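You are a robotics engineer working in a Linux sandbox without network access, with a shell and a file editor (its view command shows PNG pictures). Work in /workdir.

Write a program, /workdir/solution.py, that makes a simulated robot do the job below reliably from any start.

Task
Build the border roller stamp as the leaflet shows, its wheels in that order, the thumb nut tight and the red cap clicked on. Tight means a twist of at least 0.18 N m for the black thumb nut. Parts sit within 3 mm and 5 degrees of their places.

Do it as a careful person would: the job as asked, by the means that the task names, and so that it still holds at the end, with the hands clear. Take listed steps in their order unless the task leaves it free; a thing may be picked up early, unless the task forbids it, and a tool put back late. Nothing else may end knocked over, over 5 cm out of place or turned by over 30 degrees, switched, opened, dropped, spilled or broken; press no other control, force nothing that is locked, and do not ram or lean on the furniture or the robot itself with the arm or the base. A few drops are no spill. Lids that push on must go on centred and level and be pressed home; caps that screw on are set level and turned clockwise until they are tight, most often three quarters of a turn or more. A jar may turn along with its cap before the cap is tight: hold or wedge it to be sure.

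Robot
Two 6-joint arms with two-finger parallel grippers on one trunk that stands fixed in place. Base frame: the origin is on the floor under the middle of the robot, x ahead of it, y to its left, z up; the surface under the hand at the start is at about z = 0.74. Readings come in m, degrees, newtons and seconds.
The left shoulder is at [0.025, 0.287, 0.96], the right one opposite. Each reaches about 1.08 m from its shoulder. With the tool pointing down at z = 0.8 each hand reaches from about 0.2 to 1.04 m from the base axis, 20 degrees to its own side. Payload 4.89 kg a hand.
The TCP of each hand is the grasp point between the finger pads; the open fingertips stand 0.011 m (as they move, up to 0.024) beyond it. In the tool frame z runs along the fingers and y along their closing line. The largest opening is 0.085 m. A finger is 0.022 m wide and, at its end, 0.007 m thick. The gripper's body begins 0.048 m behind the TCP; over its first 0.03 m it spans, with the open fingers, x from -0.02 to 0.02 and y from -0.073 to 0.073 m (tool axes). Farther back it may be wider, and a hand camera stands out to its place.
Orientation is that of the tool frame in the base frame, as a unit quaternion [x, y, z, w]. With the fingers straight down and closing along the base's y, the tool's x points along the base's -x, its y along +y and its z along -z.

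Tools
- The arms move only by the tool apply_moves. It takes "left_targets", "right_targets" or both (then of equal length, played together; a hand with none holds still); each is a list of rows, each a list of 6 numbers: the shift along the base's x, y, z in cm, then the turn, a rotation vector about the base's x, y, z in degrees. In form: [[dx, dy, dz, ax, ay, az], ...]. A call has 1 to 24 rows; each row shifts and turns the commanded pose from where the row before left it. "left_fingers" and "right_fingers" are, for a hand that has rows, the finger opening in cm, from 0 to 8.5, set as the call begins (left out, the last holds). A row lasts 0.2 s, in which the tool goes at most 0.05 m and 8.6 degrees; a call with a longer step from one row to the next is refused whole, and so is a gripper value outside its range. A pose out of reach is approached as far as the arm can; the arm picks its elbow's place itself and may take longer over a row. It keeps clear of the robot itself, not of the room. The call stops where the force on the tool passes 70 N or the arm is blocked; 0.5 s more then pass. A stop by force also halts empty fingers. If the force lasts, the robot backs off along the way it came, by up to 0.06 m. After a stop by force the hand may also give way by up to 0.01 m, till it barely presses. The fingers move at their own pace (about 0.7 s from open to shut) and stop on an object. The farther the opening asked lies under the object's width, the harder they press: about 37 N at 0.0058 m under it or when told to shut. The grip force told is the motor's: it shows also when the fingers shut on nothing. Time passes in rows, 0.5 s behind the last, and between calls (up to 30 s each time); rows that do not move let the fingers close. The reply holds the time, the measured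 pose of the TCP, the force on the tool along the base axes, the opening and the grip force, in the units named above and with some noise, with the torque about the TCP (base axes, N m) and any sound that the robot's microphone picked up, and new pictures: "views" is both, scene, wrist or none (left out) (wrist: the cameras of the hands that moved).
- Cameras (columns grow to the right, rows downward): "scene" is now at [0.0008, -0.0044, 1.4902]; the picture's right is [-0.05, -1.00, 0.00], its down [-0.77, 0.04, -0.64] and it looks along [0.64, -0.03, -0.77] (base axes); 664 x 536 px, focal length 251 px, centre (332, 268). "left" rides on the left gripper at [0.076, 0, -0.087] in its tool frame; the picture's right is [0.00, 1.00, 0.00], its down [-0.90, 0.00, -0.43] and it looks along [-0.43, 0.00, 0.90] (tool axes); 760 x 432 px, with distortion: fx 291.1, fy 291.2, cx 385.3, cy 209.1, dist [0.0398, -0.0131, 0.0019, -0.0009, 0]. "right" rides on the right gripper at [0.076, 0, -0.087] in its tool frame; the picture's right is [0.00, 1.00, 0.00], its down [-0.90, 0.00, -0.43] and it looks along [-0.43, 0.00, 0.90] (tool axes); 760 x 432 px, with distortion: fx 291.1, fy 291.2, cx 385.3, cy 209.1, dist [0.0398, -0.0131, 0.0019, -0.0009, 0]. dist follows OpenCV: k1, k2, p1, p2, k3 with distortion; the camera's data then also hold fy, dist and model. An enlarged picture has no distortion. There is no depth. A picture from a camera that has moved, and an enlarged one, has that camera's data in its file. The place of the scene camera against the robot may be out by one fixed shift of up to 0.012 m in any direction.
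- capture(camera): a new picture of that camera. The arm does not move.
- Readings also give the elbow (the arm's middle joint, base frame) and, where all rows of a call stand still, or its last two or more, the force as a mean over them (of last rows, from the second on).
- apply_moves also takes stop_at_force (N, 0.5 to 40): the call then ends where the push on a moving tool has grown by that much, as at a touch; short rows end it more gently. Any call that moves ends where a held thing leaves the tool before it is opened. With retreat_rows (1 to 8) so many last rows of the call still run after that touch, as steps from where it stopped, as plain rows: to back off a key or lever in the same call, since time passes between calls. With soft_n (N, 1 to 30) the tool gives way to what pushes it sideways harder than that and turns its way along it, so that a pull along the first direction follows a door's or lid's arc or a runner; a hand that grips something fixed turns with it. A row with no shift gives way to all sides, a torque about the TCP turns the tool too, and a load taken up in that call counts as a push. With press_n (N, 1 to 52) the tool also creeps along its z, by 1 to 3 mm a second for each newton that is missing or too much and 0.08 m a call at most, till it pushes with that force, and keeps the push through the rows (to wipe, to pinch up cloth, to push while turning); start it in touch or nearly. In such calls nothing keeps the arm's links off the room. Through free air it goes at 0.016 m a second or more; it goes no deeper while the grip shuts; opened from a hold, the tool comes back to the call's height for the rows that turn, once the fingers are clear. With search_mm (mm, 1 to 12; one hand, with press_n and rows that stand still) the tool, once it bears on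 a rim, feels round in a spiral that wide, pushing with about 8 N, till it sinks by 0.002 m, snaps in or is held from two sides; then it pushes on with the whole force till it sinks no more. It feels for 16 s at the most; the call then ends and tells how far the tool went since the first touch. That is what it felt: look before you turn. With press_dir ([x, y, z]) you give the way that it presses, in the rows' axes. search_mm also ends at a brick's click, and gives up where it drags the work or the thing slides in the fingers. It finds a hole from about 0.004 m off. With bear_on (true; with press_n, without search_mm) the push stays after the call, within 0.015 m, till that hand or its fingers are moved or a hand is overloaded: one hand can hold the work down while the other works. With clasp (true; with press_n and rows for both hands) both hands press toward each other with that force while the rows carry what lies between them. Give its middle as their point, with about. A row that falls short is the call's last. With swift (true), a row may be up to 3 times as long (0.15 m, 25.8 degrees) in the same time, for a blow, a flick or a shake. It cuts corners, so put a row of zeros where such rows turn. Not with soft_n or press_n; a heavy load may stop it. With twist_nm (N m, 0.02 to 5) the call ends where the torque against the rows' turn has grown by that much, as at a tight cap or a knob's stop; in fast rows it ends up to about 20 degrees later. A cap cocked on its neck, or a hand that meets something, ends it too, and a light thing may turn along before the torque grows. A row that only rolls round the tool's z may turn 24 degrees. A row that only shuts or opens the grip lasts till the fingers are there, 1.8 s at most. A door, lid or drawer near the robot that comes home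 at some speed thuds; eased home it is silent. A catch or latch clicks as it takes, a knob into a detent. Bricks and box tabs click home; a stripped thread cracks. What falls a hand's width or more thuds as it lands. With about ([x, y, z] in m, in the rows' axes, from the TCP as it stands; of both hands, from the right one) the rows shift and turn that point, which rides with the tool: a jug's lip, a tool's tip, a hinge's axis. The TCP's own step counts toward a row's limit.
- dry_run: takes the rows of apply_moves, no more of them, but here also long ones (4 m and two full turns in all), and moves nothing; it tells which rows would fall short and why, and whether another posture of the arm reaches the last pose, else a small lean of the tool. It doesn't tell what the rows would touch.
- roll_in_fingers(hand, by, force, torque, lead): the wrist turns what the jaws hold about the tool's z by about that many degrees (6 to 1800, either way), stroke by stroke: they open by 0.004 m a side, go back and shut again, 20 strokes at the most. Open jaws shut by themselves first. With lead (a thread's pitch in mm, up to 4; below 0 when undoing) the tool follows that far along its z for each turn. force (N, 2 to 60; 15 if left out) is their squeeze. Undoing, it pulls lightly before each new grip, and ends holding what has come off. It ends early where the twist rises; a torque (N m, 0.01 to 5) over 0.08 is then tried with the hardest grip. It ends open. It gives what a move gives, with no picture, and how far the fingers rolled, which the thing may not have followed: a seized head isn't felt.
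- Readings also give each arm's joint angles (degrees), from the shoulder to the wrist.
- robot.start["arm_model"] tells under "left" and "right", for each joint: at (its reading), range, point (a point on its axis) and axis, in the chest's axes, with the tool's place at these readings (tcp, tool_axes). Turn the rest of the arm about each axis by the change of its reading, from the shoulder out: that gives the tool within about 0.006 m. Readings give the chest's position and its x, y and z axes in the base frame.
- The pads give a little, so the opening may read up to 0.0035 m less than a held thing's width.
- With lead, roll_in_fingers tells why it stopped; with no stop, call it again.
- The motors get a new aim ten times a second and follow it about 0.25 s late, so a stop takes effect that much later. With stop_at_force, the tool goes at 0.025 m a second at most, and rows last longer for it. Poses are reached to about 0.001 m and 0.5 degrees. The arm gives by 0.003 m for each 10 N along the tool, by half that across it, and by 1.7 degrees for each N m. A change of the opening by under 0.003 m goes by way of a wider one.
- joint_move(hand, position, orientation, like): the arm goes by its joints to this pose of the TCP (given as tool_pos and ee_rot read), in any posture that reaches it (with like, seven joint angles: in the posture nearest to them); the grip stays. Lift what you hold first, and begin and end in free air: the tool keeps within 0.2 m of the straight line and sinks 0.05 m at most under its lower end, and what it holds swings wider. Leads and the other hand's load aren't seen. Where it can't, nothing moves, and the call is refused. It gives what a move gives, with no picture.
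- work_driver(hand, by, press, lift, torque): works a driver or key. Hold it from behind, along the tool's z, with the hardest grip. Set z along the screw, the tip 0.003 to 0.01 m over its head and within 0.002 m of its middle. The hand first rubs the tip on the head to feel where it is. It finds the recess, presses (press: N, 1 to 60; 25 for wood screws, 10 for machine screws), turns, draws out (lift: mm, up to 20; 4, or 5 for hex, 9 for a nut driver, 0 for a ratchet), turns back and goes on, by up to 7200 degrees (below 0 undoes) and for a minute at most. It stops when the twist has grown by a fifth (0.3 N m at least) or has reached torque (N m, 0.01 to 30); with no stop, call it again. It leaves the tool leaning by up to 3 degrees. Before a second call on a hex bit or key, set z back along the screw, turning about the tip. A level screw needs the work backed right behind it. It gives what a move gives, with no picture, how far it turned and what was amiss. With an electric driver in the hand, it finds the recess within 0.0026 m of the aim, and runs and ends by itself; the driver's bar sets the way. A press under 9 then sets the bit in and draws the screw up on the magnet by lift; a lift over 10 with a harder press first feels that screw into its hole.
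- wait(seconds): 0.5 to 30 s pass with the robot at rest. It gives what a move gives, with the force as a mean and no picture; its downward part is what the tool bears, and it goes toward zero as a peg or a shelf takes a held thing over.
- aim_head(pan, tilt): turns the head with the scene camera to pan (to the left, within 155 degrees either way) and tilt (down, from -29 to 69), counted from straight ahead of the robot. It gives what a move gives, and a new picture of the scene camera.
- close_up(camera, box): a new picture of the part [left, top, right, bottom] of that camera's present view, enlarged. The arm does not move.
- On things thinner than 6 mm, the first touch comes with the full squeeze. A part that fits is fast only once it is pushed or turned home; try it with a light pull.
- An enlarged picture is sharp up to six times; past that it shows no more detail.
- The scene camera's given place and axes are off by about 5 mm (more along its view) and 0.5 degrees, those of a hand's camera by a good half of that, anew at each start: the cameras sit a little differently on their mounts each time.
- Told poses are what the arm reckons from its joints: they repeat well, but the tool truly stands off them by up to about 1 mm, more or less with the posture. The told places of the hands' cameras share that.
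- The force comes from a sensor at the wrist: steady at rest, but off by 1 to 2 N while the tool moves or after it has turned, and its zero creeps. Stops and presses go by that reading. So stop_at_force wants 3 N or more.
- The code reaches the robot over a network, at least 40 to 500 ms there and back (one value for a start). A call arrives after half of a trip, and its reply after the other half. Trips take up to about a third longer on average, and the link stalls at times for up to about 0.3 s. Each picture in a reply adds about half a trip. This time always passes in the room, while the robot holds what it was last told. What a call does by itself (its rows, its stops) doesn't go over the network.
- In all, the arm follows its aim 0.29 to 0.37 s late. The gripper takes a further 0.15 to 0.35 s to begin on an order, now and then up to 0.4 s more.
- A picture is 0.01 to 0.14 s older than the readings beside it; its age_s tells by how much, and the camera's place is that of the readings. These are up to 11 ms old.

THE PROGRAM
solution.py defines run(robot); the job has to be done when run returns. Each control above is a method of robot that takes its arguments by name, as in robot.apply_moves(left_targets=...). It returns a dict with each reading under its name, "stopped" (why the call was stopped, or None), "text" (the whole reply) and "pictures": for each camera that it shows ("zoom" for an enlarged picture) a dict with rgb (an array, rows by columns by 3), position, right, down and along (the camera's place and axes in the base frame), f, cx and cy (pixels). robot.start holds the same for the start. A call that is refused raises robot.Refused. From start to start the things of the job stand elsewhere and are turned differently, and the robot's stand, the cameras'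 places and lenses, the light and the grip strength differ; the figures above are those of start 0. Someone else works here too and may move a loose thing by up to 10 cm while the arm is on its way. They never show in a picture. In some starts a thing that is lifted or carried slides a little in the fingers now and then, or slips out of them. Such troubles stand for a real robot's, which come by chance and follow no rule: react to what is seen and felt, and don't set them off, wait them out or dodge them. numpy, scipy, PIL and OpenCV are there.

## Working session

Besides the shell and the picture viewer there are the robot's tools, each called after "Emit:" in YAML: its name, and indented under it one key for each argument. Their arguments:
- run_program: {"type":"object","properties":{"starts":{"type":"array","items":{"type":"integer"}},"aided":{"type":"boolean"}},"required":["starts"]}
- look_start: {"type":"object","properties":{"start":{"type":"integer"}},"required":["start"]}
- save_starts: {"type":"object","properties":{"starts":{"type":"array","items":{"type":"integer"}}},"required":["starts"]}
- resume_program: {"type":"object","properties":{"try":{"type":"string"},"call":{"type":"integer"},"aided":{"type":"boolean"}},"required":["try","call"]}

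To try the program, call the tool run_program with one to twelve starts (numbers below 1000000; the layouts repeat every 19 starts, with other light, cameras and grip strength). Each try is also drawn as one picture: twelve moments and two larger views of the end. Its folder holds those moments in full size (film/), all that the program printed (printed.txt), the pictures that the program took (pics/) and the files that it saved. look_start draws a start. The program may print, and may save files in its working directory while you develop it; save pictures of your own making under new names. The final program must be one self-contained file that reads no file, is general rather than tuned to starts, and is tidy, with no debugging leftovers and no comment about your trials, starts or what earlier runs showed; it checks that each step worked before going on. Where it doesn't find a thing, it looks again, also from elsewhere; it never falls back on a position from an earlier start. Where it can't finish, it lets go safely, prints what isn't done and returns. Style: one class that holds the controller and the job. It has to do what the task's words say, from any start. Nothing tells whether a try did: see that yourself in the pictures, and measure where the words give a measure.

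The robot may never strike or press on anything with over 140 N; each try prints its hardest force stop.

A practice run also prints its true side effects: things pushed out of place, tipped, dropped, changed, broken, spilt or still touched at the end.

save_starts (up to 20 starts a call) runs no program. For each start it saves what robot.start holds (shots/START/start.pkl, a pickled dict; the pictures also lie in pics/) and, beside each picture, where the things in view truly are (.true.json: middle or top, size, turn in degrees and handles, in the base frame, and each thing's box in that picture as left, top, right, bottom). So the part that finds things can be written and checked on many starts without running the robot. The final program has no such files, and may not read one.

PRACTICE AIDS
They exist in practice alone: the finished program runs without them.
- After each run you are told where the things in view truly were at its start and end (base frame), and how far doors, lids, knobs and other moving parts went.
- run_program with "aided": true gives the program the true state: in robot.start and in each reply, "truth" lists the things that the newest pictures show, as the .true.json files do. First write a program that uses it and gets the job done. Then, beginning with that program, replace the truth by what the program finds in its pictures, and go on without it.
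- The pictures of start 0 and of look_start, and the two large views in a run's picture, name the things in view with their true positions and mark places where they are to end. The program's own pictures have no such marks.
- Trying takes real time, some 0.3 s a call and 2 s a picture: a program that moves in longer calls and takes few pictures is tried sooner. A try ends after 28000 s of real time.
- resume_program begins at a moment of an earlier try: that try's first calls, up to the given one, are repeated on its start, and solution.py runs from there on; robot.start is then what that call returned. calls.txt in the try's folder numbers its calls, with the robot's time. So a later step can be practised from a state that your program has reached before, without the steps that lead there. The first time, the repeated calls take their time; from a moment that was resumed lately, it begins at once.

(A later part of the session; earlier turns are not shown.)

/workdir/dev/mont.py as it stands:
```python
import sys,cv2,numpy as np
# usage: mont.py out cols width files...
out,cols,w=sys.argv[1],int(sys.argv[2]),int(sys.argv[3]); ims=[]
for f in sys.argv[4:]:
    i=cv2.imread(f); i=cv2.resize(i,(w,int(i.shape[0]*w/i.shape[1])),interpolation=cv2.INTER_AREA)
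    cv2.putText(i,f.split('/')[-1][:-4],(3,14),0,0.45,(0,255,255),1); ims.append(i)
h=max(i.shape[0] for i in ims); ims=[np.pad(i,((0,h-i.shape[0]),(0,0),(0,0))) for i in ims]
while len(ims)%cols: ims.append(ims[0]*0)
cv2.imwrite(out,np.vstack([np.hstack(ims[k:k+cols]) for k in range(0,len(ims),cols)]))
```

Emit:
run_program:
  starts: [2074,2011,532899,317080,197438,938820,951136,436181,987354,83601,705360,533221]

```text
start 2074: the program ran to its end; ended at 988 s after 434 calls; force stops 0; side effects: none; picture: runs/025_start2074/film.png
truly, at the start (base frame, m): roller stamp frame middle [0.624, 0.073, 0.802], turned -81.0 degrees; green stamp wheel middle [0.447, 0.244, 0.753], turned -15.0 degrees; white spacer ring middle [0.57, -0.086, 0.753], turned -136.0 degrees; pink stamp wheel middle [0.52, -0.007, 0.754], turned -61.0 degrees; white spacer ring middle [0.446, -0.051, 0.75], turned -97.0 degrees; yellow stamp wheel middle [0.583, 0.463, 0.745], turned 160.0 degrees; white spacer ring middle [0.468, 0.114, 0.753], turned 172.0 degrees; purple stamp wheel middle [0.548, 0.338, 0.754], turned -130.0 degrees; white spacer ring middle [0.456, -0.092, 0.753], turned -110.0 degrees; orange stamp wheel middle [0.52, 0.221, 0.754], turned 8.0 degrees; black ink roller middle [0.745, 0.163, 0.79], turned 125.0 degrees; steel bridge plate middle [0.68, -0.13, 0.759], turned -90.0 degrees; black thumb nut middle [0.615, -0.199, 0.756], turned 161.0 degrees; red axle cap middle [0.522, -0.229, 0.754], turned 61.0 degrees; roller project board middle [0.61, 0.085, 0.748], turned -90.0 degrees; roller stamp leaflet middle [0.884, 0.034, 0.873], turned -91.0 degrees
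truly, at the end (base frame, m): roller stamp frame middle [0.628, 0.069, 0.802], turned -83.0 degrees; green stamp wheel middle [0.617, 0.149, 0.759], turned -74.0 degrees; pink stamp wheel middle [0.617, 0.149, 0.777], turned -150.0 degrees; yellow stamp wheel middle [0.617, 0.149, 0.794], turned -178.0 degrees; purple stamp wheel middle [0.617, 0.149, 0.812], turned -134.0 degrees; orange stamp wheel middle [0.617, 0.149, 0.83], turned 71.0 degrees; black ink roller middle [0.622, 0.11, 0.795], turned -152.0 degrees; steel bridge plate middle [0.62, 0.129, 0.84], turned -83.0 degrees; black thumb nut middle [0.618, 0.149, 0.849], turned 30.0 degrees; red axle cap middle [0.622, 0.11, 0.848], turned -22.0 degrees
Trying again: the fingers missed the pink wheel.
Trying again: the pink wheel is not where it was seen.
Trying again: the orange wheel slipped out of the fingers.
The stamp is built and the thumb nut is tight. The cap clicked on.

start 2011: the program ran to its end; ended at 887 s after 415 calls; force stops 0; side effects: none; picture: runs/025_start2011/film.png
truly, at the start (base frame, m): roller stamp frame middle [0.615, -0.135, 0.802], turned -97.0 degrees; green stamp wheel middle [0.62, 0.35, 0.745], turned 105.0 degrees; white spacer ring middle [0.611, 0.125, 0.753], turned -97.0 degrees; pink stamp wheel middle [0.527, 0.042, 0.754], turned 106.0 degrees; white spacer ring middle [0.7, -0.07, 0.753], turned 84.0 degrees; yellow stamp wheel middle [0.497, 0.143, 0.753], turned 155.0 degrees; white spacer ring middle [0.514, -0.042, 0.753], turned 108.0 degrees; purple stamp wheel middle [0.72, 0.045, 0.754], turned 86.0 degrees; white spacer ring middle [0.509, -0.122, 0.753], turned 22.0 degrees; orange stamp wheel middle [0.748, 0.179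, 0.754], turned -56.0 degrees; black ink roller middle [0.793, -0.064, 0.79], turned 69.0 degrees; steel bridge plate middle [0.73, -0.23, 0.759], turned -90.0 degrees; black thumb nut middle [0.658, 0.113, 0.756], turned -26.0 degrees; red axle cap middle [0.585, 0.043, 0.754], turned -17.0 degrees; roller project board middle [0.66, -0.015, 0.748], turned -90.0 degrees
truly, at the end (base frame, m): roller stamp frame middle [0.615, -0.131, 0.802], turned -101.0 degrees; green stamp wheel middle [0.631, -0.051, 0.759], turned 93.0 degrees; pink stamp wheel middle [0.631, -0.052, 0.777], turned 91.0 degrees; yellow stamp wheel middle [0.631, -0.052, 0.794], turned 85.0 degrees; purple stamp wheel middle [0.631, -0.051, 0.812], turned 73.0 degrees; orange stamp wheel middle [0.631, -0.051, 0.83], turned -49.0 degrees; black ink roller middle [0.623, -0.09, 0.795], turned 72.0 degrees; steel bridge plate middle [0.627, -0.07, 0.84], turned -102.0 degrees; black thumb nut middle [0.631, -0.051, 0.849], turned -60.0 degrees; red axle cap middle [0.623, -0.091, 0.848], turned -163.0 degrees
Trying again: the frame has moved.
The stamp is built and the thumb nut is tight. The cap clicked on.

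start 532899: the program ran to its end; ended at 888 s after 419 calls; force stops 0; side effects: none; picture: runs/025_start532899/film.png
truly, at the start (base frame, m): roller stamp frame middle [0.664, -0.037, 0.802], turned 46.0 degrees; green stamp wheel middle [0.747, 0.291, 0.754], turned -117.0 degrees; white spacer ring middle [0.527, -0.167, 0.744], turned 108.0 degrees; pink stamp wheel middle [0.895, 0.0, 0.754], turned 72.0 degrees; white spacer ring middle [0.769, -0.306, 0.753], turned -103.0 degrees; yellow stamp wheel middle [0.769, 0.212, 0.754], turned -76.0 degrees; white spacer ring middle [0.91, -0.243, 0.753], turned 41.0 degrees; purple stamp wheel middle [0.937, 0.269, 0.75], turned -92.0 degrees; white spacer ring middle [0.625, -0.167, 0.753], turned -120.0 degrees; orange stamp wheel middle [0.596, 0.142, 0.753], turned -90.0 degrees; black ink roller middle [0.822, 0.105, 0.79], turned 18.0 degrees; steel bridge plate middle [0.83, -0.23, 0.759], turned -90.0 degrees; black thumb nut middle [0.845, -0.311, 0.756], turned 112.0 degrees; red axle cap middle [0.893, -0.072, 0.754], turned -13.0 degrees; roller project board middle [0.76, -0.015, 0.748], turned -90.0 degrees
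truly, at the end (base frame, m): roller stamp frame middle [0.677, -0.019, 0.802], turned 61.0 degrees; green stamp wheel middle [0.637, -0.09, 0.759], turned -56.0 degrees; pink stamp wheel middle [0.637, -0.091, 0.777], turned 71.0 degrees; yellow stamp wheel middle [0.637, -0.091, 0.794], turned -15.0 degrees; purple stamp wheel middle [0.637, -0.091, 0.812], turned -19.0 degrees; orange stamp wheel middle [0.637, -0.091, 0.83], turned -2.0 degrees; black ink roller middle [0.657, -0.056, 0.795], turned 19.0 degrees; steel bridge plate middle [0.647, -0.073, 0.84], turned -119.0 degrees; black thumb nut middle [0.637, -0.09, 0.849], turned 71.0 degrees; red axle cap middle [0.656, -0.056, 0.848], turned -74.0 degrees
Trying again: the red cap must be gripped anew.
The stamp is built and the thumb nut is tight. The cap clicked on.

start 317080: the program ran to its end; ended at 976 s after 392 calls; force stops 0; side effects: none; picture: runs/025_start317080/film.png
truly, at the start (base frame, m): roller stamp frame middle [0.628, 0.039, 0.802], turned 94.0 degrees; green stamp wheel middle [0.803, 0.105, 0.754], turned 33.0 degrees; white spacer ring middle [0.568, -0.295, 0.753], turned 177.0 degrees; pink stamp wheel middle [0.649, -0.147, 0.754], turned 96.0 degrees; white spacer ring middle [0.541, 0.024, 0.749], turned -179.0 degrees; yellow stamp wheel middle [0.47, 0.235, 0.745], turned -144.0 degrees; white spacer ring middle [0.497, -0.228, 0.744], turned 116.0 degrees; purple stamp wheel middle [0.601, 0.309, 0.754], turned -73.0 degrees; white spacer ring middle [0.5, -0.003, 0.744], turned 86.0 degrees; orange stamp wheel middle [0.807, 0.009, 0.754], turned 69.0 degrees; black ink roller middle [0.742, -0.058, 0.79], turned 70.0 degrees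; steel bridge plate middle [0.78, -0.23, 0.759], turned -90.0 degrees; black thumb nut middle [0.983, 0.236, 0.747], turned -31.0 degrees; red axle cap middle [0.735, 0.078, 0.754], turned 7.0 degrees; roller project board middle [0.71, -0.015, 0.748], turned -90.0 degrees
truly, at the end (base frame, m): roller stamp frame middle [0.631, 0.04, 0.802], turned 92.0 degrees; green stamp wheel middle [0.634, -0.042, 0.759], turned 83.0 degrees; pink stamp wheel middle [0.633, -0.041, 0.777], turned 114.0 degrees; yellow stamp wheel middle [0.633, -0.041, 0.794], turned 128.0 degrees; purple stamp wheel middle [0.633, -0.042, 0.812], turned -160.0 degrees; orange stamp wheel middle [0.633, -0.041, 0.83], turned 70.0 degrees; black ink roller middle [0.632, -0.001, 0.795], turned 72.0 degrees; steel bridge plate middle [0.633, -0.022, 0.84], turned -87.0 degrees; black thumb nut middle [0.633, -0.041, 0.849], turned -151.0 degrees; red axle cap middle [0.632, -0.001, 0.848], turned -79.0 degrees
Trying again: the green wheel has moved.
Trying again: the nut must be gripped anew.
The stamp is built and the thumb nut is tight. The cap clicked on.

start 197438: the program ran to its end; ended at 851 s after 393 calls; force stops 0; side effects: none; picture: runs/025_start197438/film.png
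truly, at the start (base frame, m): roller stamp frame middle [0.557, 0.004, 0.802], turned 2.0 degrees; green stamp wheel middle [0.742, 0.208, 0.754], turned -113.0 degrees; white spacer ring middle [0.633, -0.301, 0.753], turned -20.0 degrees; pink stamp wheel middle [0.491, 0.085, 0.753], turned -47.0 degrees; white spacer ring middle [0.678, -0.146, 0.753], turned 5.0 degrees; yellow stamp wheel middle [0.759, 0.024, 0.754], turned 53.0 degrees; white spacer ring middle [0.587, -0.374, 0.753], turned -39.0 degrees; purple stamp wheel middle [0.505, 0.22, 0.754], turned 15.0 degrees; white spacer ring middle [0.621, -0.158, 0.753], turned 86.0 degrees; orange stamp wheel middle [0.583, 0.209, 0.754], turned -57.0 degrees; black ink roller middle [0.646, 0.074, 0.79], turned -21.0 degrees; steel bridge plate middle [0.72, -0.286, 0.759], turned -91.0 degrees; black thumb nut middle [0.782, 0.102, 0.756], turned -106.0 degrees; red axle cap middle [0.58, -0.32, 0.754], turned -15.0 degrees; roller project board middle [0.652, -0.07, 0.748], turned -91.0 degrees; roller stamp leaflet middle [0.939, -0.069, 0.873], turned -89.0 degrees
truly, at the end (base frame, m): roller stamp frame middle [0.622, -0.026, 0.802], turned -1.0 degrees; green stamp wheel middle [0.541, -0.025, 0.759], turned -113.0 degrees; pink stamp wheel middle [0.541, -0.024, 0.777], turned -66.0 degrees; yellow stamp wheel middle [0.541, -0.024, 0.794], turned 53.0 degrees; purple stamp wheel middle [0.541, -0.024, 0.812], turned 15.0 degrees; orange stamp wheel middle [0.541, -0.024, 0.83], turned -57.0 degrees; black ink roller middle [0.581, -0.025, 0.795], turned -22.0 degrees; steel bridge plate middle [0.561, -0.025, 0.84], turned -1.0 degrees; black thumb nut middle [0.541, -0.024, 0.849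], turned 155.0 degrees; red axle cap middle [0.581, -0.025, 0.848], turned -16.0 degrees
Trying again: the roller is not where it was seen.
The stamp is built and the thumb nut is tight. The cap clicked on.

start 938820: the program ran to its end; ended at 956 s after 388 calls; force stops 0; side effects: none; picture: runs/025_start938820/film.png
truly, at the start (base frame, m): roller stamp frame middle [0.629, 0.032, 0.802], turned -23.0 degrees; green stamp wheel middle [0.626, 0.357, 0.754], turned -170.0 degrees; white spacer ring middle [0.654, -0.105, 0.753], turned 11.0 degrees; pink stamp wheel middle [0.517, 0.167, 0.754], turned -168.0 degrees; white spacer ring middle [0.648, -0.27, 0.753], turned 27.0 degrees; yellow stamp wheel middle [0.773, 0.34, 0.753], turned -111.0 degrees; white spacer ring middle [0.745, -0.206, 0.753], turned -137.0 degrees; purple stamp wheel middle [0.508, 0.377, 0.754], turned 37.0 degrees; white spacer ring middle [0.69, -0.253, 0.753], turned -88.0 degrees; orange stamp wheel middle [0.73, 0.159, 0.754], turned -77.0 degrees; black ink roller middle [0.656, 0.178, 0.79], turned 165.0 degrees; steel bridge plate middle [0.673, -0.178, 0.759], turned -91.0 degrees; black thumb nut middle [0.463, 0.046, 0.756], turned 112.0 degrees; red axle cap middle [0.482, -0.062, 0.754], turned -1.0 degrees; roller project board middle [0.606, 0.037, 0.748], turned -91.0 degrees
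truly, at the end (base frame, m): roller stamp frame middle [0.622, 0.031, 0.802], turned -46.0 degrees; green stamp wheel middle [0.565, 0.09, 0.759], turned 143.0 degrees; pink stamp wheel middle [0.566, 0.09, 0.777], turned 145.0 degrees; yellow stamp wheel middle [0.566, 0.09, 0.794], turned -157.0 degrees; purple stamp wheel middle [0.566, 0.09, 0.812], turned -8.0 degrees; orange stamp wheel middle [0.566, 0.09, 0.83], turned -122.0 degrees; black ink roller middle [0.594, 0.061, 0.795], turned 53.0 degrees; steel bridge plate middle [0.58, 0.075, 0.84], turned -46.0 degrees; black thumb nut middle [0.566, 0.09, 0.849], turned 143.0 degrees; red axle cap middle [0.593, 0.061, 0.848], turned -2.0 degrees
Trying again: the roller slipped out of the fingers.
Trying again: the fingers do not get at the nut.
The stamp is built and the thumb nut is tight. The cap clicked on.

start 951136: the program ran to its end; ended at 986 s after 421 calls; force stops 0; side effects: none; picture: runs/025_start951136/film.png
truly, at the start (base frame, m): roller stamp frame middle [0.72, 0.008, 0.802], turned 119.0 degrees; green stamp wheel middle [0.805, 0.323, 0.754], turned 33.0 degrees; white spacer ring middle [0.746, -0.341, 0.753], turned -160.0 degrees; pink stamp wheel middle [0.977, 0.286, 0.745], turned 22.0 degrees; white spacer ring middle [0.594, -0.179, 0.75], turned 148.0 degrees; yellow stamp wheel middle [0.676, 0.211, 0.754], turned 167.0 degrees; white spacer ring middle [0.824, -0.293, 0.753], turned 103.0 degrees; purple stamp wheel middle [0.611, 0.033, 0.754], turned -89.0 degrees; white spacer ring middle [0.851, -0.062, 0.753], turned -77.0 degrees; orange stamp wheel middle [0.606, 0.3, 0.754], turned -54.0 degrees; black ink roller middle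 [0.486, 0.078, 0.781], turned -123.0 degrees; steel bridge plate middle [0.83, -0.23, 0.759], turned -90.0 degrees; black thumb nut middle [0.887, -0.257, 0.756], turned 177.0 degrees; red axle cap middle [0.835, 0.079, 0.754], turned -117.0 degrees; roller project board middle [0.76, -0.015, 0.748], turned -90.0 degrees
truly, at the end (base frame, m): roller stamp frame middle [0.724, 0.007, 0.802], turned 114.0 degrees; green stamp wheel middle [0.757, -0.068, 0.759], turned -27.0 degrees; pink stamp wheel middle [0.757, -0.067, 0.777], turned 121.0 degrees; yellow stamp wheel middle [0.757, -0.067, 0.794], turned 102.0 degrees; purple stamp wheel middle [0.757, -0.067, 0.812], turned -94.0 degrees; orange stamp wheel middle [0.757, -0.067, 0.83], turned -59.0 degrees; black ink roller middle [0.741, -0.031, 0.795], turned -129.0 degrees; steel bridge plate middle [0.749, -0.05, 0.84], turned -66.0 degrees; black thumb nut middle [0.757, -0.067, 0.849], turned 121.0 degrees; red axle cap middle [0.741, -0.031, 0.848], turned -61.0 degrees
Trying again: the red cap must be gripped anew.
The stamp is built and the thumb nut is tight. The cap clicked on.

start 436181: the program ran to its end; ended at 931 s after 404 calls; force stops 0; side effects: none; picture: runs/025_start436181/film.png
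truly, at the start (base frame, m): roller stamp frame middle [0.624, 0.041, 0.802], turned -139.0 degrees; green stamp wheel middle [0.664, 0.304, 0.754], turned 164.0 degrees; white spacer ring middle [0.496, -0.28, 0.75], turned -100.0 degrees; pink stamp wheel middle [0.795, 0.239, 0.754], turned -77.0 degrees; white spacer ring middle [0.613, -0.277, 0.753], turned 7.0 degrees; yellow stamp wheel middle [0.649, 0.385, 0.745], turned 53.0 degrees; white spacer ring middle [0.489, -0.213, 0.751], turned -87.0 degrees; purple stamp wheel middle [0.376, 0.015, 0.745], turned -56.0 degrees; white spacer ring middle [0.61, -0.149, 0.753], turned 89.0 degrees; orange stamp wheel middle [0.444, -0.081, 0.745], turned -50.0 degrees; black ink roller middle [0.806, 0.316, 0.79], turned 157.0 degrees; steel bridge plate middle [0.73, -0.23, 0.759], turned -90.0 degrees; black thumb nut middle [0.674, 0.166, 0.756], turned -1.0 degrees; red axle cap middle [0.534, -0.065, 0.754], turned -47.0 degrees; roller project board middle [0.66, -0.015, 0.748], turned -90.0 degrees
truly, at the end (base frame, m): roller stamp frame middle [0.626, 0.039, 0.802], turned -141.0 degrees; green stamp wheel middle [0.689, 0.09, 0.759], turned -156.0 degrees; pink stamp wheel middle [0.689, 0.09, 0.777], turned -68.0 degrees; yellow stamp wheel middle [0.689, 0.09, 0.794], turned 92.0 degrees; purple stamp wheel middle [0.69, 0.09, 0.812], turned 29.0 degrees; orange stamp wheel middle [0.689, 0.09, 0.83], turned -56.0 degrees; black ink roller middle [0.658, 0.065, 0.795], turned -164.0 degrees; steel bridge plate middle [0.674, 0.077, 0.84], turned -142.0 degrees; black thumb nut middle [0.69, 0.09, 0.849], turned 41.0 degrees; red axle cap middle [0.658, 0.065, 0.848], turned -54.0 degrees
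Trying again: the spacer must be gripped anew.
The stamp is built and the thumb nut is tight. The cap clicked on.

start 987354: the program ran to its end; ended at 812 s after 392 calls; force stops 0; side effects: none; picture: runs/025_start987354/film.png
truly, at the start (base frame, m): roller stamp frame middle [0.505, -0.258, 0.8], turned -38.0 degrees; green stamp wheel middle [0.622, 0.195, 0.754], turned -32.0 degrees; white spacer ring middle [0.758, -0.083, 0.753], turned -173.0 degrees; pink stamp wheel middle [0.784, 0.26, 0.754], turned 173.0 degrees; white spacer ring middle [0.742, -0.044, 0.753], turned 22.0 degrees; yellow stamp wheel middle [0.667, -0.099, 0.754], turned -160.0 degrees; white spacer ring middle [0.681, -0.206, 0.753], turned -4.0 degrees; purple stamp wheel middle [0.864, 0.249, 0.751], turned -106.0 degrees; white spacer ring middle [0.748, -0.157, 0.753], turned -162.0 degrees; orange stamp wheel middle [0.563, -0.114, 0.754], turned -58.0 degrees; black ink roller middle [0.585, 0.106, 0.79], turned 169.0 degrees; steel bridge plate middle [0.774, -0.282, 0.759], turned -89.0 degrees; black thumb nut middle [0.671, -0.014, 0.756], turned 101.0 degrees; red axle cap middle [0.604, -0.021, 0.754], turned -150.0 degrees; roller project board middle [0.699, -0.069, 0.748], turned -89.0 degrees
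truly, at the end (base frame, m): roller stamp frame middle [0.504, -0.226, 0.793], turned -92.0 degrees; green stamp wheel middle [0.508, -0.144, 0.75], turned -50.0 degrees; pink stamp wheel middle [0.507, -0.144, 0.768], turned -100.0 degrees; yellow stamp wheel middle [0.508, -0.145, 0.785], turned -162.0 degrees; purple stamp wheel middle [0.508, -0.145, 0.803], turned -21.0 degrees; orange stamp wheel middle [0.508, -0.145, 0.821], turned -31.0 degrees; black ink roller middle [0.506, -0.184, 0.786], turned 166.0 degrees; steel bridge plate middle [0.507, -0.165, 0.831], turned -92.0 degrees; black thumb nut middle [0.508, -0.145, 0.84], turned 58.0 degrees; red axle cap middle [0.506, -0.185, 0.839], turned -63.0 degrees
Trying again: the fingers missed the green wheel.
Trying again: the green wheel is not where it was seen.
The stamp is built and the thumb nut is tight. The cap clicked on.

start 83601: the program ran to its end; ended at 930 s after 421 calls; force stops 0; side effects: none; picture: runs/025_start83601/film.png
truly, at the start (base frame, m): roller stamp frame middle [0.755, 0.028, 0.802], turned -89.0 degrees; green stamp wheel middle [0.414, 0.078, 0.745], turned -28.0 degrees; white spacer ring middle [0.708, -0.316, 0.753], turned 58.0 degrees; pink stamp wheel middle [0.707, 0.307, 0.754], turned -8.0 degrees; white spacer ring middle [0.664, -0.024, 0.753], turned -168.0 degrees; yellow stamp wheel middle [0.61, 0.065, 0.754], turned -165.0 degrees; white spacer ring middle [0.538, -0.02, 0.744], turned -146.0 degrees; purple stamp wheel middle [0.709, 0.408, 0.745], turned -60.0 degrees; white spacer ring middle [0.454, -0.219, 0.744], turned -147.0 degrees; orange stamp wheel middle [0.755, -0.128, 0.754], turned 46.0 degrees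; black ink roller middle [0.775, 0.261, 0.79], turned 32.0 degrees; steel bridge plate middle [0.78, -0.23, 0.759], turned -90.0 degrees; black thumb nut middle [0.883, -0.286, 0.753], turned -94.0 degrees; red axle cap middle [0.686, -0.363, 0.745], turned -162.0 degrees; roller project board middle [0.71, -0.015, 0.748], turned -90.0 degrees
truly, at the end (base frame, m): roller stamp frame middle [0.745, 0.029, 0.802], turned -80.0 degrees; green stamp wheel middle [0.73, 0.109, 0.759], turned -30.0 degrees; pink stamp wheel middle [0.73, 0.109, 0.777], turned -87.0 degrees; yellow stamp wheel middle [0.73, 0.109, 0.794], turned -174.0 degrees; purple stamp wheel middle [0.73, 0.109, 0.812], turned -143.0 degrees; orange stamp wheel middle [0.73, 0.11, 0.83], turned 40.0 degrees; black ink roller middle [0.737, 0.07, 0.795], turned 27.0 degrees; steel bridge plate middle [0.734, 0.089, 0.84], turned -80.0 degrees; black thumb nut middle [0.73, 0.109, 0.849], turned -108.0 degrees; red axle cap middle [0.737, 0.07, 0.848], turned -153.0 degrees
Trying again: the nut must be gripped anew.
Trying again: the nut must be gripped anew.
Trying again: the nut must be gripped anew.
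The stamp is built and the thumb nut is tight. The cap clicked on.

start 705360: the program ran to its end; ended at 939 s after 425 calls; force stops 0; side effects: none; picture: runs/025_start705360/film.png
truly, at the start (base frame, m): roller stamp frame middle [0.64, -0.086, 0.802], turned -90.0 degrees; green stamp wheel middle [0.709, -0.049, 0.754], turned -69.0 degrees; white spacer ring middle [0.529, -0.106, 0.753], turned 156.0 degrees; pink stamp wheel middle [0.531, 0.139, 0.754], turned -66.0 degrees; white spacer ring middle [0.744, -0.112, 0.753], turned 93.0 degrees; yellow stamp wheel middle [0.679, 0.12, 0.754], turned -165.0 degrees; white spacer ring middle [0.636, 0.047, 0.753], turned -20.0 degrees; purple stamp wheel middle [0.536, -0.013, 0.754], turned -54.0 degrees; white spacer ring middle [0.771, -0.207, 0.753], turned 20.0 degrees; orange stamp wheel middle [0.608, 0.335, 0.745], turned 162.0 degrees; black ink roller middle [0.815, 0.317, 0.781], turned 102.0 degrees; steel bridge plate middle [0.73, -0.28, 0.759], turned -90.0 degrees; black thumb nut middle [0.785, -0.325, 0.756], turned -86.0 degrees; roller project board middle [0.66, -0.065, 0.748], turned -90.0 degrees
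truly, at the end (base frame, m): roller stamp frame middle [0.643, -0.088, 0.802], turned -91.0 degrees; green stamp wheel middle [0.645, -0.007, 0.759], turned -98.0 degrees; pink stamp wheel middle [0.644, -0.007, 0.777], turned -157.0 degrees; yellow stamp wheel middle [0.644, -0.007, 0.794], turned 103.0 degrees; purple stamp wheel middle [0.644, -0.007, 0.812], turned -101.0 degrees; orange stamp wheel middle [0.644, -0.007, 0.83], turned 70.0 degrees; black ink roller middle [0.644, -0.047, 0.795], turned 100.0 degrees; steel bridge plate middle [0.645, -0.027, 0.84], turned -91.0 degrees; black thumb nut middle [0.645, -0.007, 0.849], turned -130.0 degrees; red axle cap middle [0.644, -0.047, 0.848], turned 133.0 degrees
Trying again: the spacer slipped out of the fingers.
Trying again: the spacer has moved.
The stamp is built and the thumb nut is tight. The cap clicked on.

start 533221: the program ran to its end; ended at 923 s after 386 calls; force stops 0; side effects: none; picture: runs/025_start533221/film.png
truly, at the start (base frame, m): roller stamp frame middle [0.678, -0.032, 0.802], turned 106.0 degrees; green stamp wheel middle [0.536, 0.029, 0.745], turned 41.0 degrees; white spacer ring middle [0.596, -0.098, 0.751], turned 109.0 degrees; pink stamp wheel middle [0.847, -0.03, 0.754], turned 6.0 degrees; white spacer ring middle [0.905, -0.184, 0.753], turned 8.0 degrees; yellow stamp wheel middle [0.902, 0.194, 0.754], turned -77.0 degrees; white spacer ring middle [0.619, -0.359, 0.753], turned 23.0 degrees; purple stamp wheel middle [0.708, 0.165, 0.754], turned 95.0 degrees; white spacer ring middle [0.699, -0.202, 0.753], turned -84.0 degrees; orange stamp wheel middle [0.503, 0.148, 0.745], turned -131.0 degrees; black ink roller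 middle [0.734, 0.229, 0.79], turned -19.0 degrees; steel bridge plate middle [0.83, -0.28, 0.759], turned -90.0 degrees; black thumb nut middle [0.816, -0.126, 0.756], turned -17.0 degrees; roller project board middle [0.76, -0.065, 0.748], turned -90.0 degrees
truly, at the end (base frame, m): roller stamp frame middle [0.684, -0.037, 0.802], turned 110.0 degrees; green stamp wheel middle [0.712, -0.114, 0.759], turned -31.0 degrees; pink stamp wheel middle [0.712, -0.114, 0.777], turned 12.0 degrees; yellow stamp wheel middle [0.712, -0.114, 0.794], turned -151.0 degrees; purple stamp wheel middle [0.712, -0.114, 0.812], turned 5.0 degrees; orange stamp wheel middle [0.712, -0.114, 0.83], turned -124.0 degrees; black ink roller middle [0.698, -0.076, 0.795], turned -14.0 degrees; steel bridge plate middle [0.706, -0.095, 0.84], turned -70.0 degrees; black thumb nut middle [0.712, -0.114, 0.849], turned -56.0 degrees; red axle cap middle [0.698, -0.076, 0.848], turned -91.0 degrees
The stamp is built and the thumb nut is tight. The cap clicked on.
```

```bash
cd /workdir; ls runs/025_start2074/film; python3 - <<'E'
import cv2
print(cv2.imread('/workdir/runs/025_start2074/film.png').shape)
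E
for s in 2074 987354; do echo $s; ls runs/025_start$s/pics/*.png | sed 's/.*\///; s/.png//' | sed -n 36,75p | tr '\n' ' '; echo; done
```

```text
00_0s.png
01_48s.png
02_85s.png
03_139s.png
04_178s.png
05_224s.png
06_321s.png
07_399s.png
08_495s.png
09_613s.png
10_810s.png
11_988s.png
(1000, 1280, 3)
2074
063_zoom 064_zoom 065_zoom 068_zoom 069_right 073_zoom 074_left 077_zoom 082_zoom 083_zoom 091_zoom 094_zoom 095_left 097_zoom 102_zoom 103_zoom 111_zoom 113_zoom 114_left 117_zoom 124_zoom 126_zoom 127_zoom 128_zoom 129_zoom 130_zoom 131_zoom 134_zoom 135_right 137_zoom 142_zoom 143_zoom 155_zoom 157_zoom 158_right 160_zoom 166_zoom 167_zoom 175_zoom 178_zoom 
987354
062_zoom 063_zoom 064_zoom 067_zoom 068_right 070_zoom 071_right 074_zoom 083_zoom 084_right 089_zoom 090_left 092_zoom 099_zoom 101_zoom 102_zoom 103_zoom 104_zoom 105_zoom 106_zoom 109_zoom 110_right 112_zoom 117_zoom 118_zoom 126_zoom 128_zoom 129_right 132_zoom 136_zoom 137_zoom 145_zoom 149_zoom 150_left 152_zoom 156_zoom 157_zoom 171_zoom 175_zoom 176_right 
```

View /workdir/runs/025_start938820/film.png

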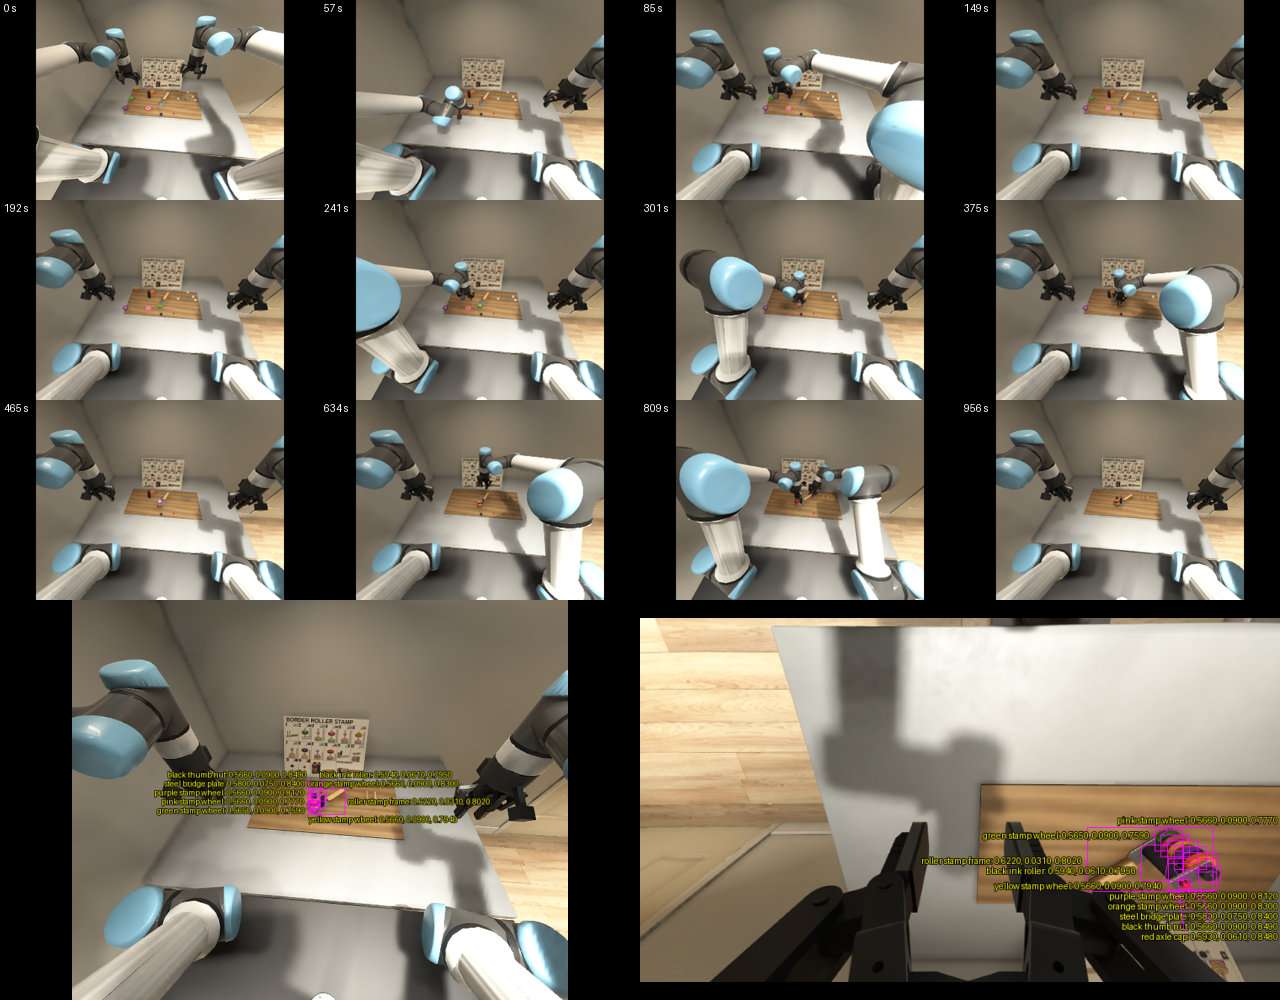

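```bash
cd /workdir && python3 dev/mont.py pics/m.png 4 380 $(for d in runs/025_start*; do ls $d/pics/*zoom.png | tail -1; done); a=runs/025_start2074/pics; b=runs/025_start987354/pics; python3 dev/mont.py pics/m2.png 4 380 $a/114_left.png $a/117_zoom.png $a/124_zoom.png $a/135_right.png $b/090_left.png $b/092_zoom.png $b/099_zoom.png $b/110_right.png
```

```text
(no output)
```

View /workdir/pics/m.png

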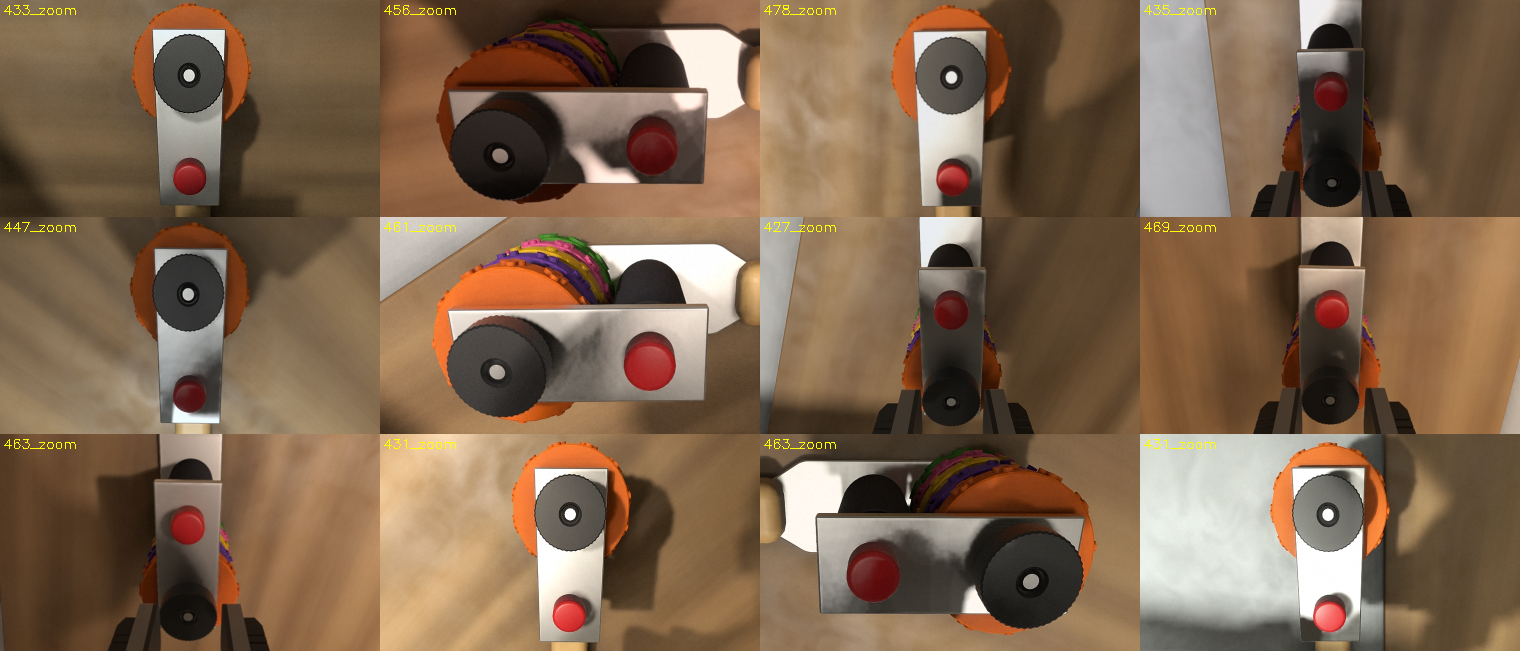

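View /workdir/pics/m2.png

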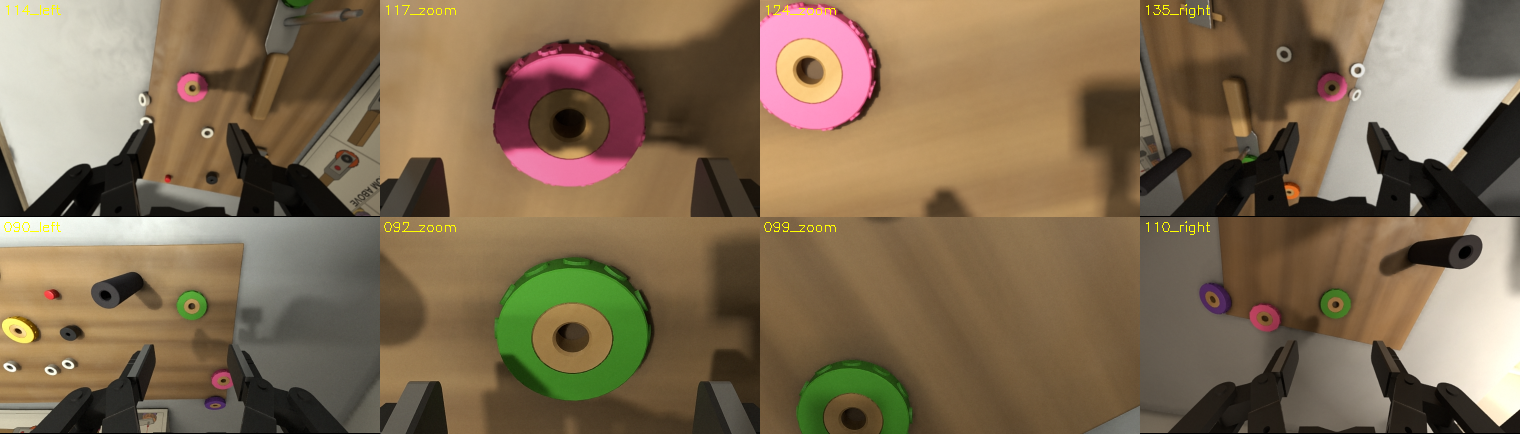

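```bash
cd /workdir && cmp solution.py /tmp/sol025.py && python3 -c "
import random
print([(lambda k:k-k%19+l)(random.randrange(10000,999000)) for l in (2,7,10,12,13,14,18)]+[random.randrange(10000,999000) for _ in range(5)])"
```

```text
[684325, 74411, 905208, 457893, 424511, 418584, 459780, 419479, 568111, 529963, 780192, 784544]
```

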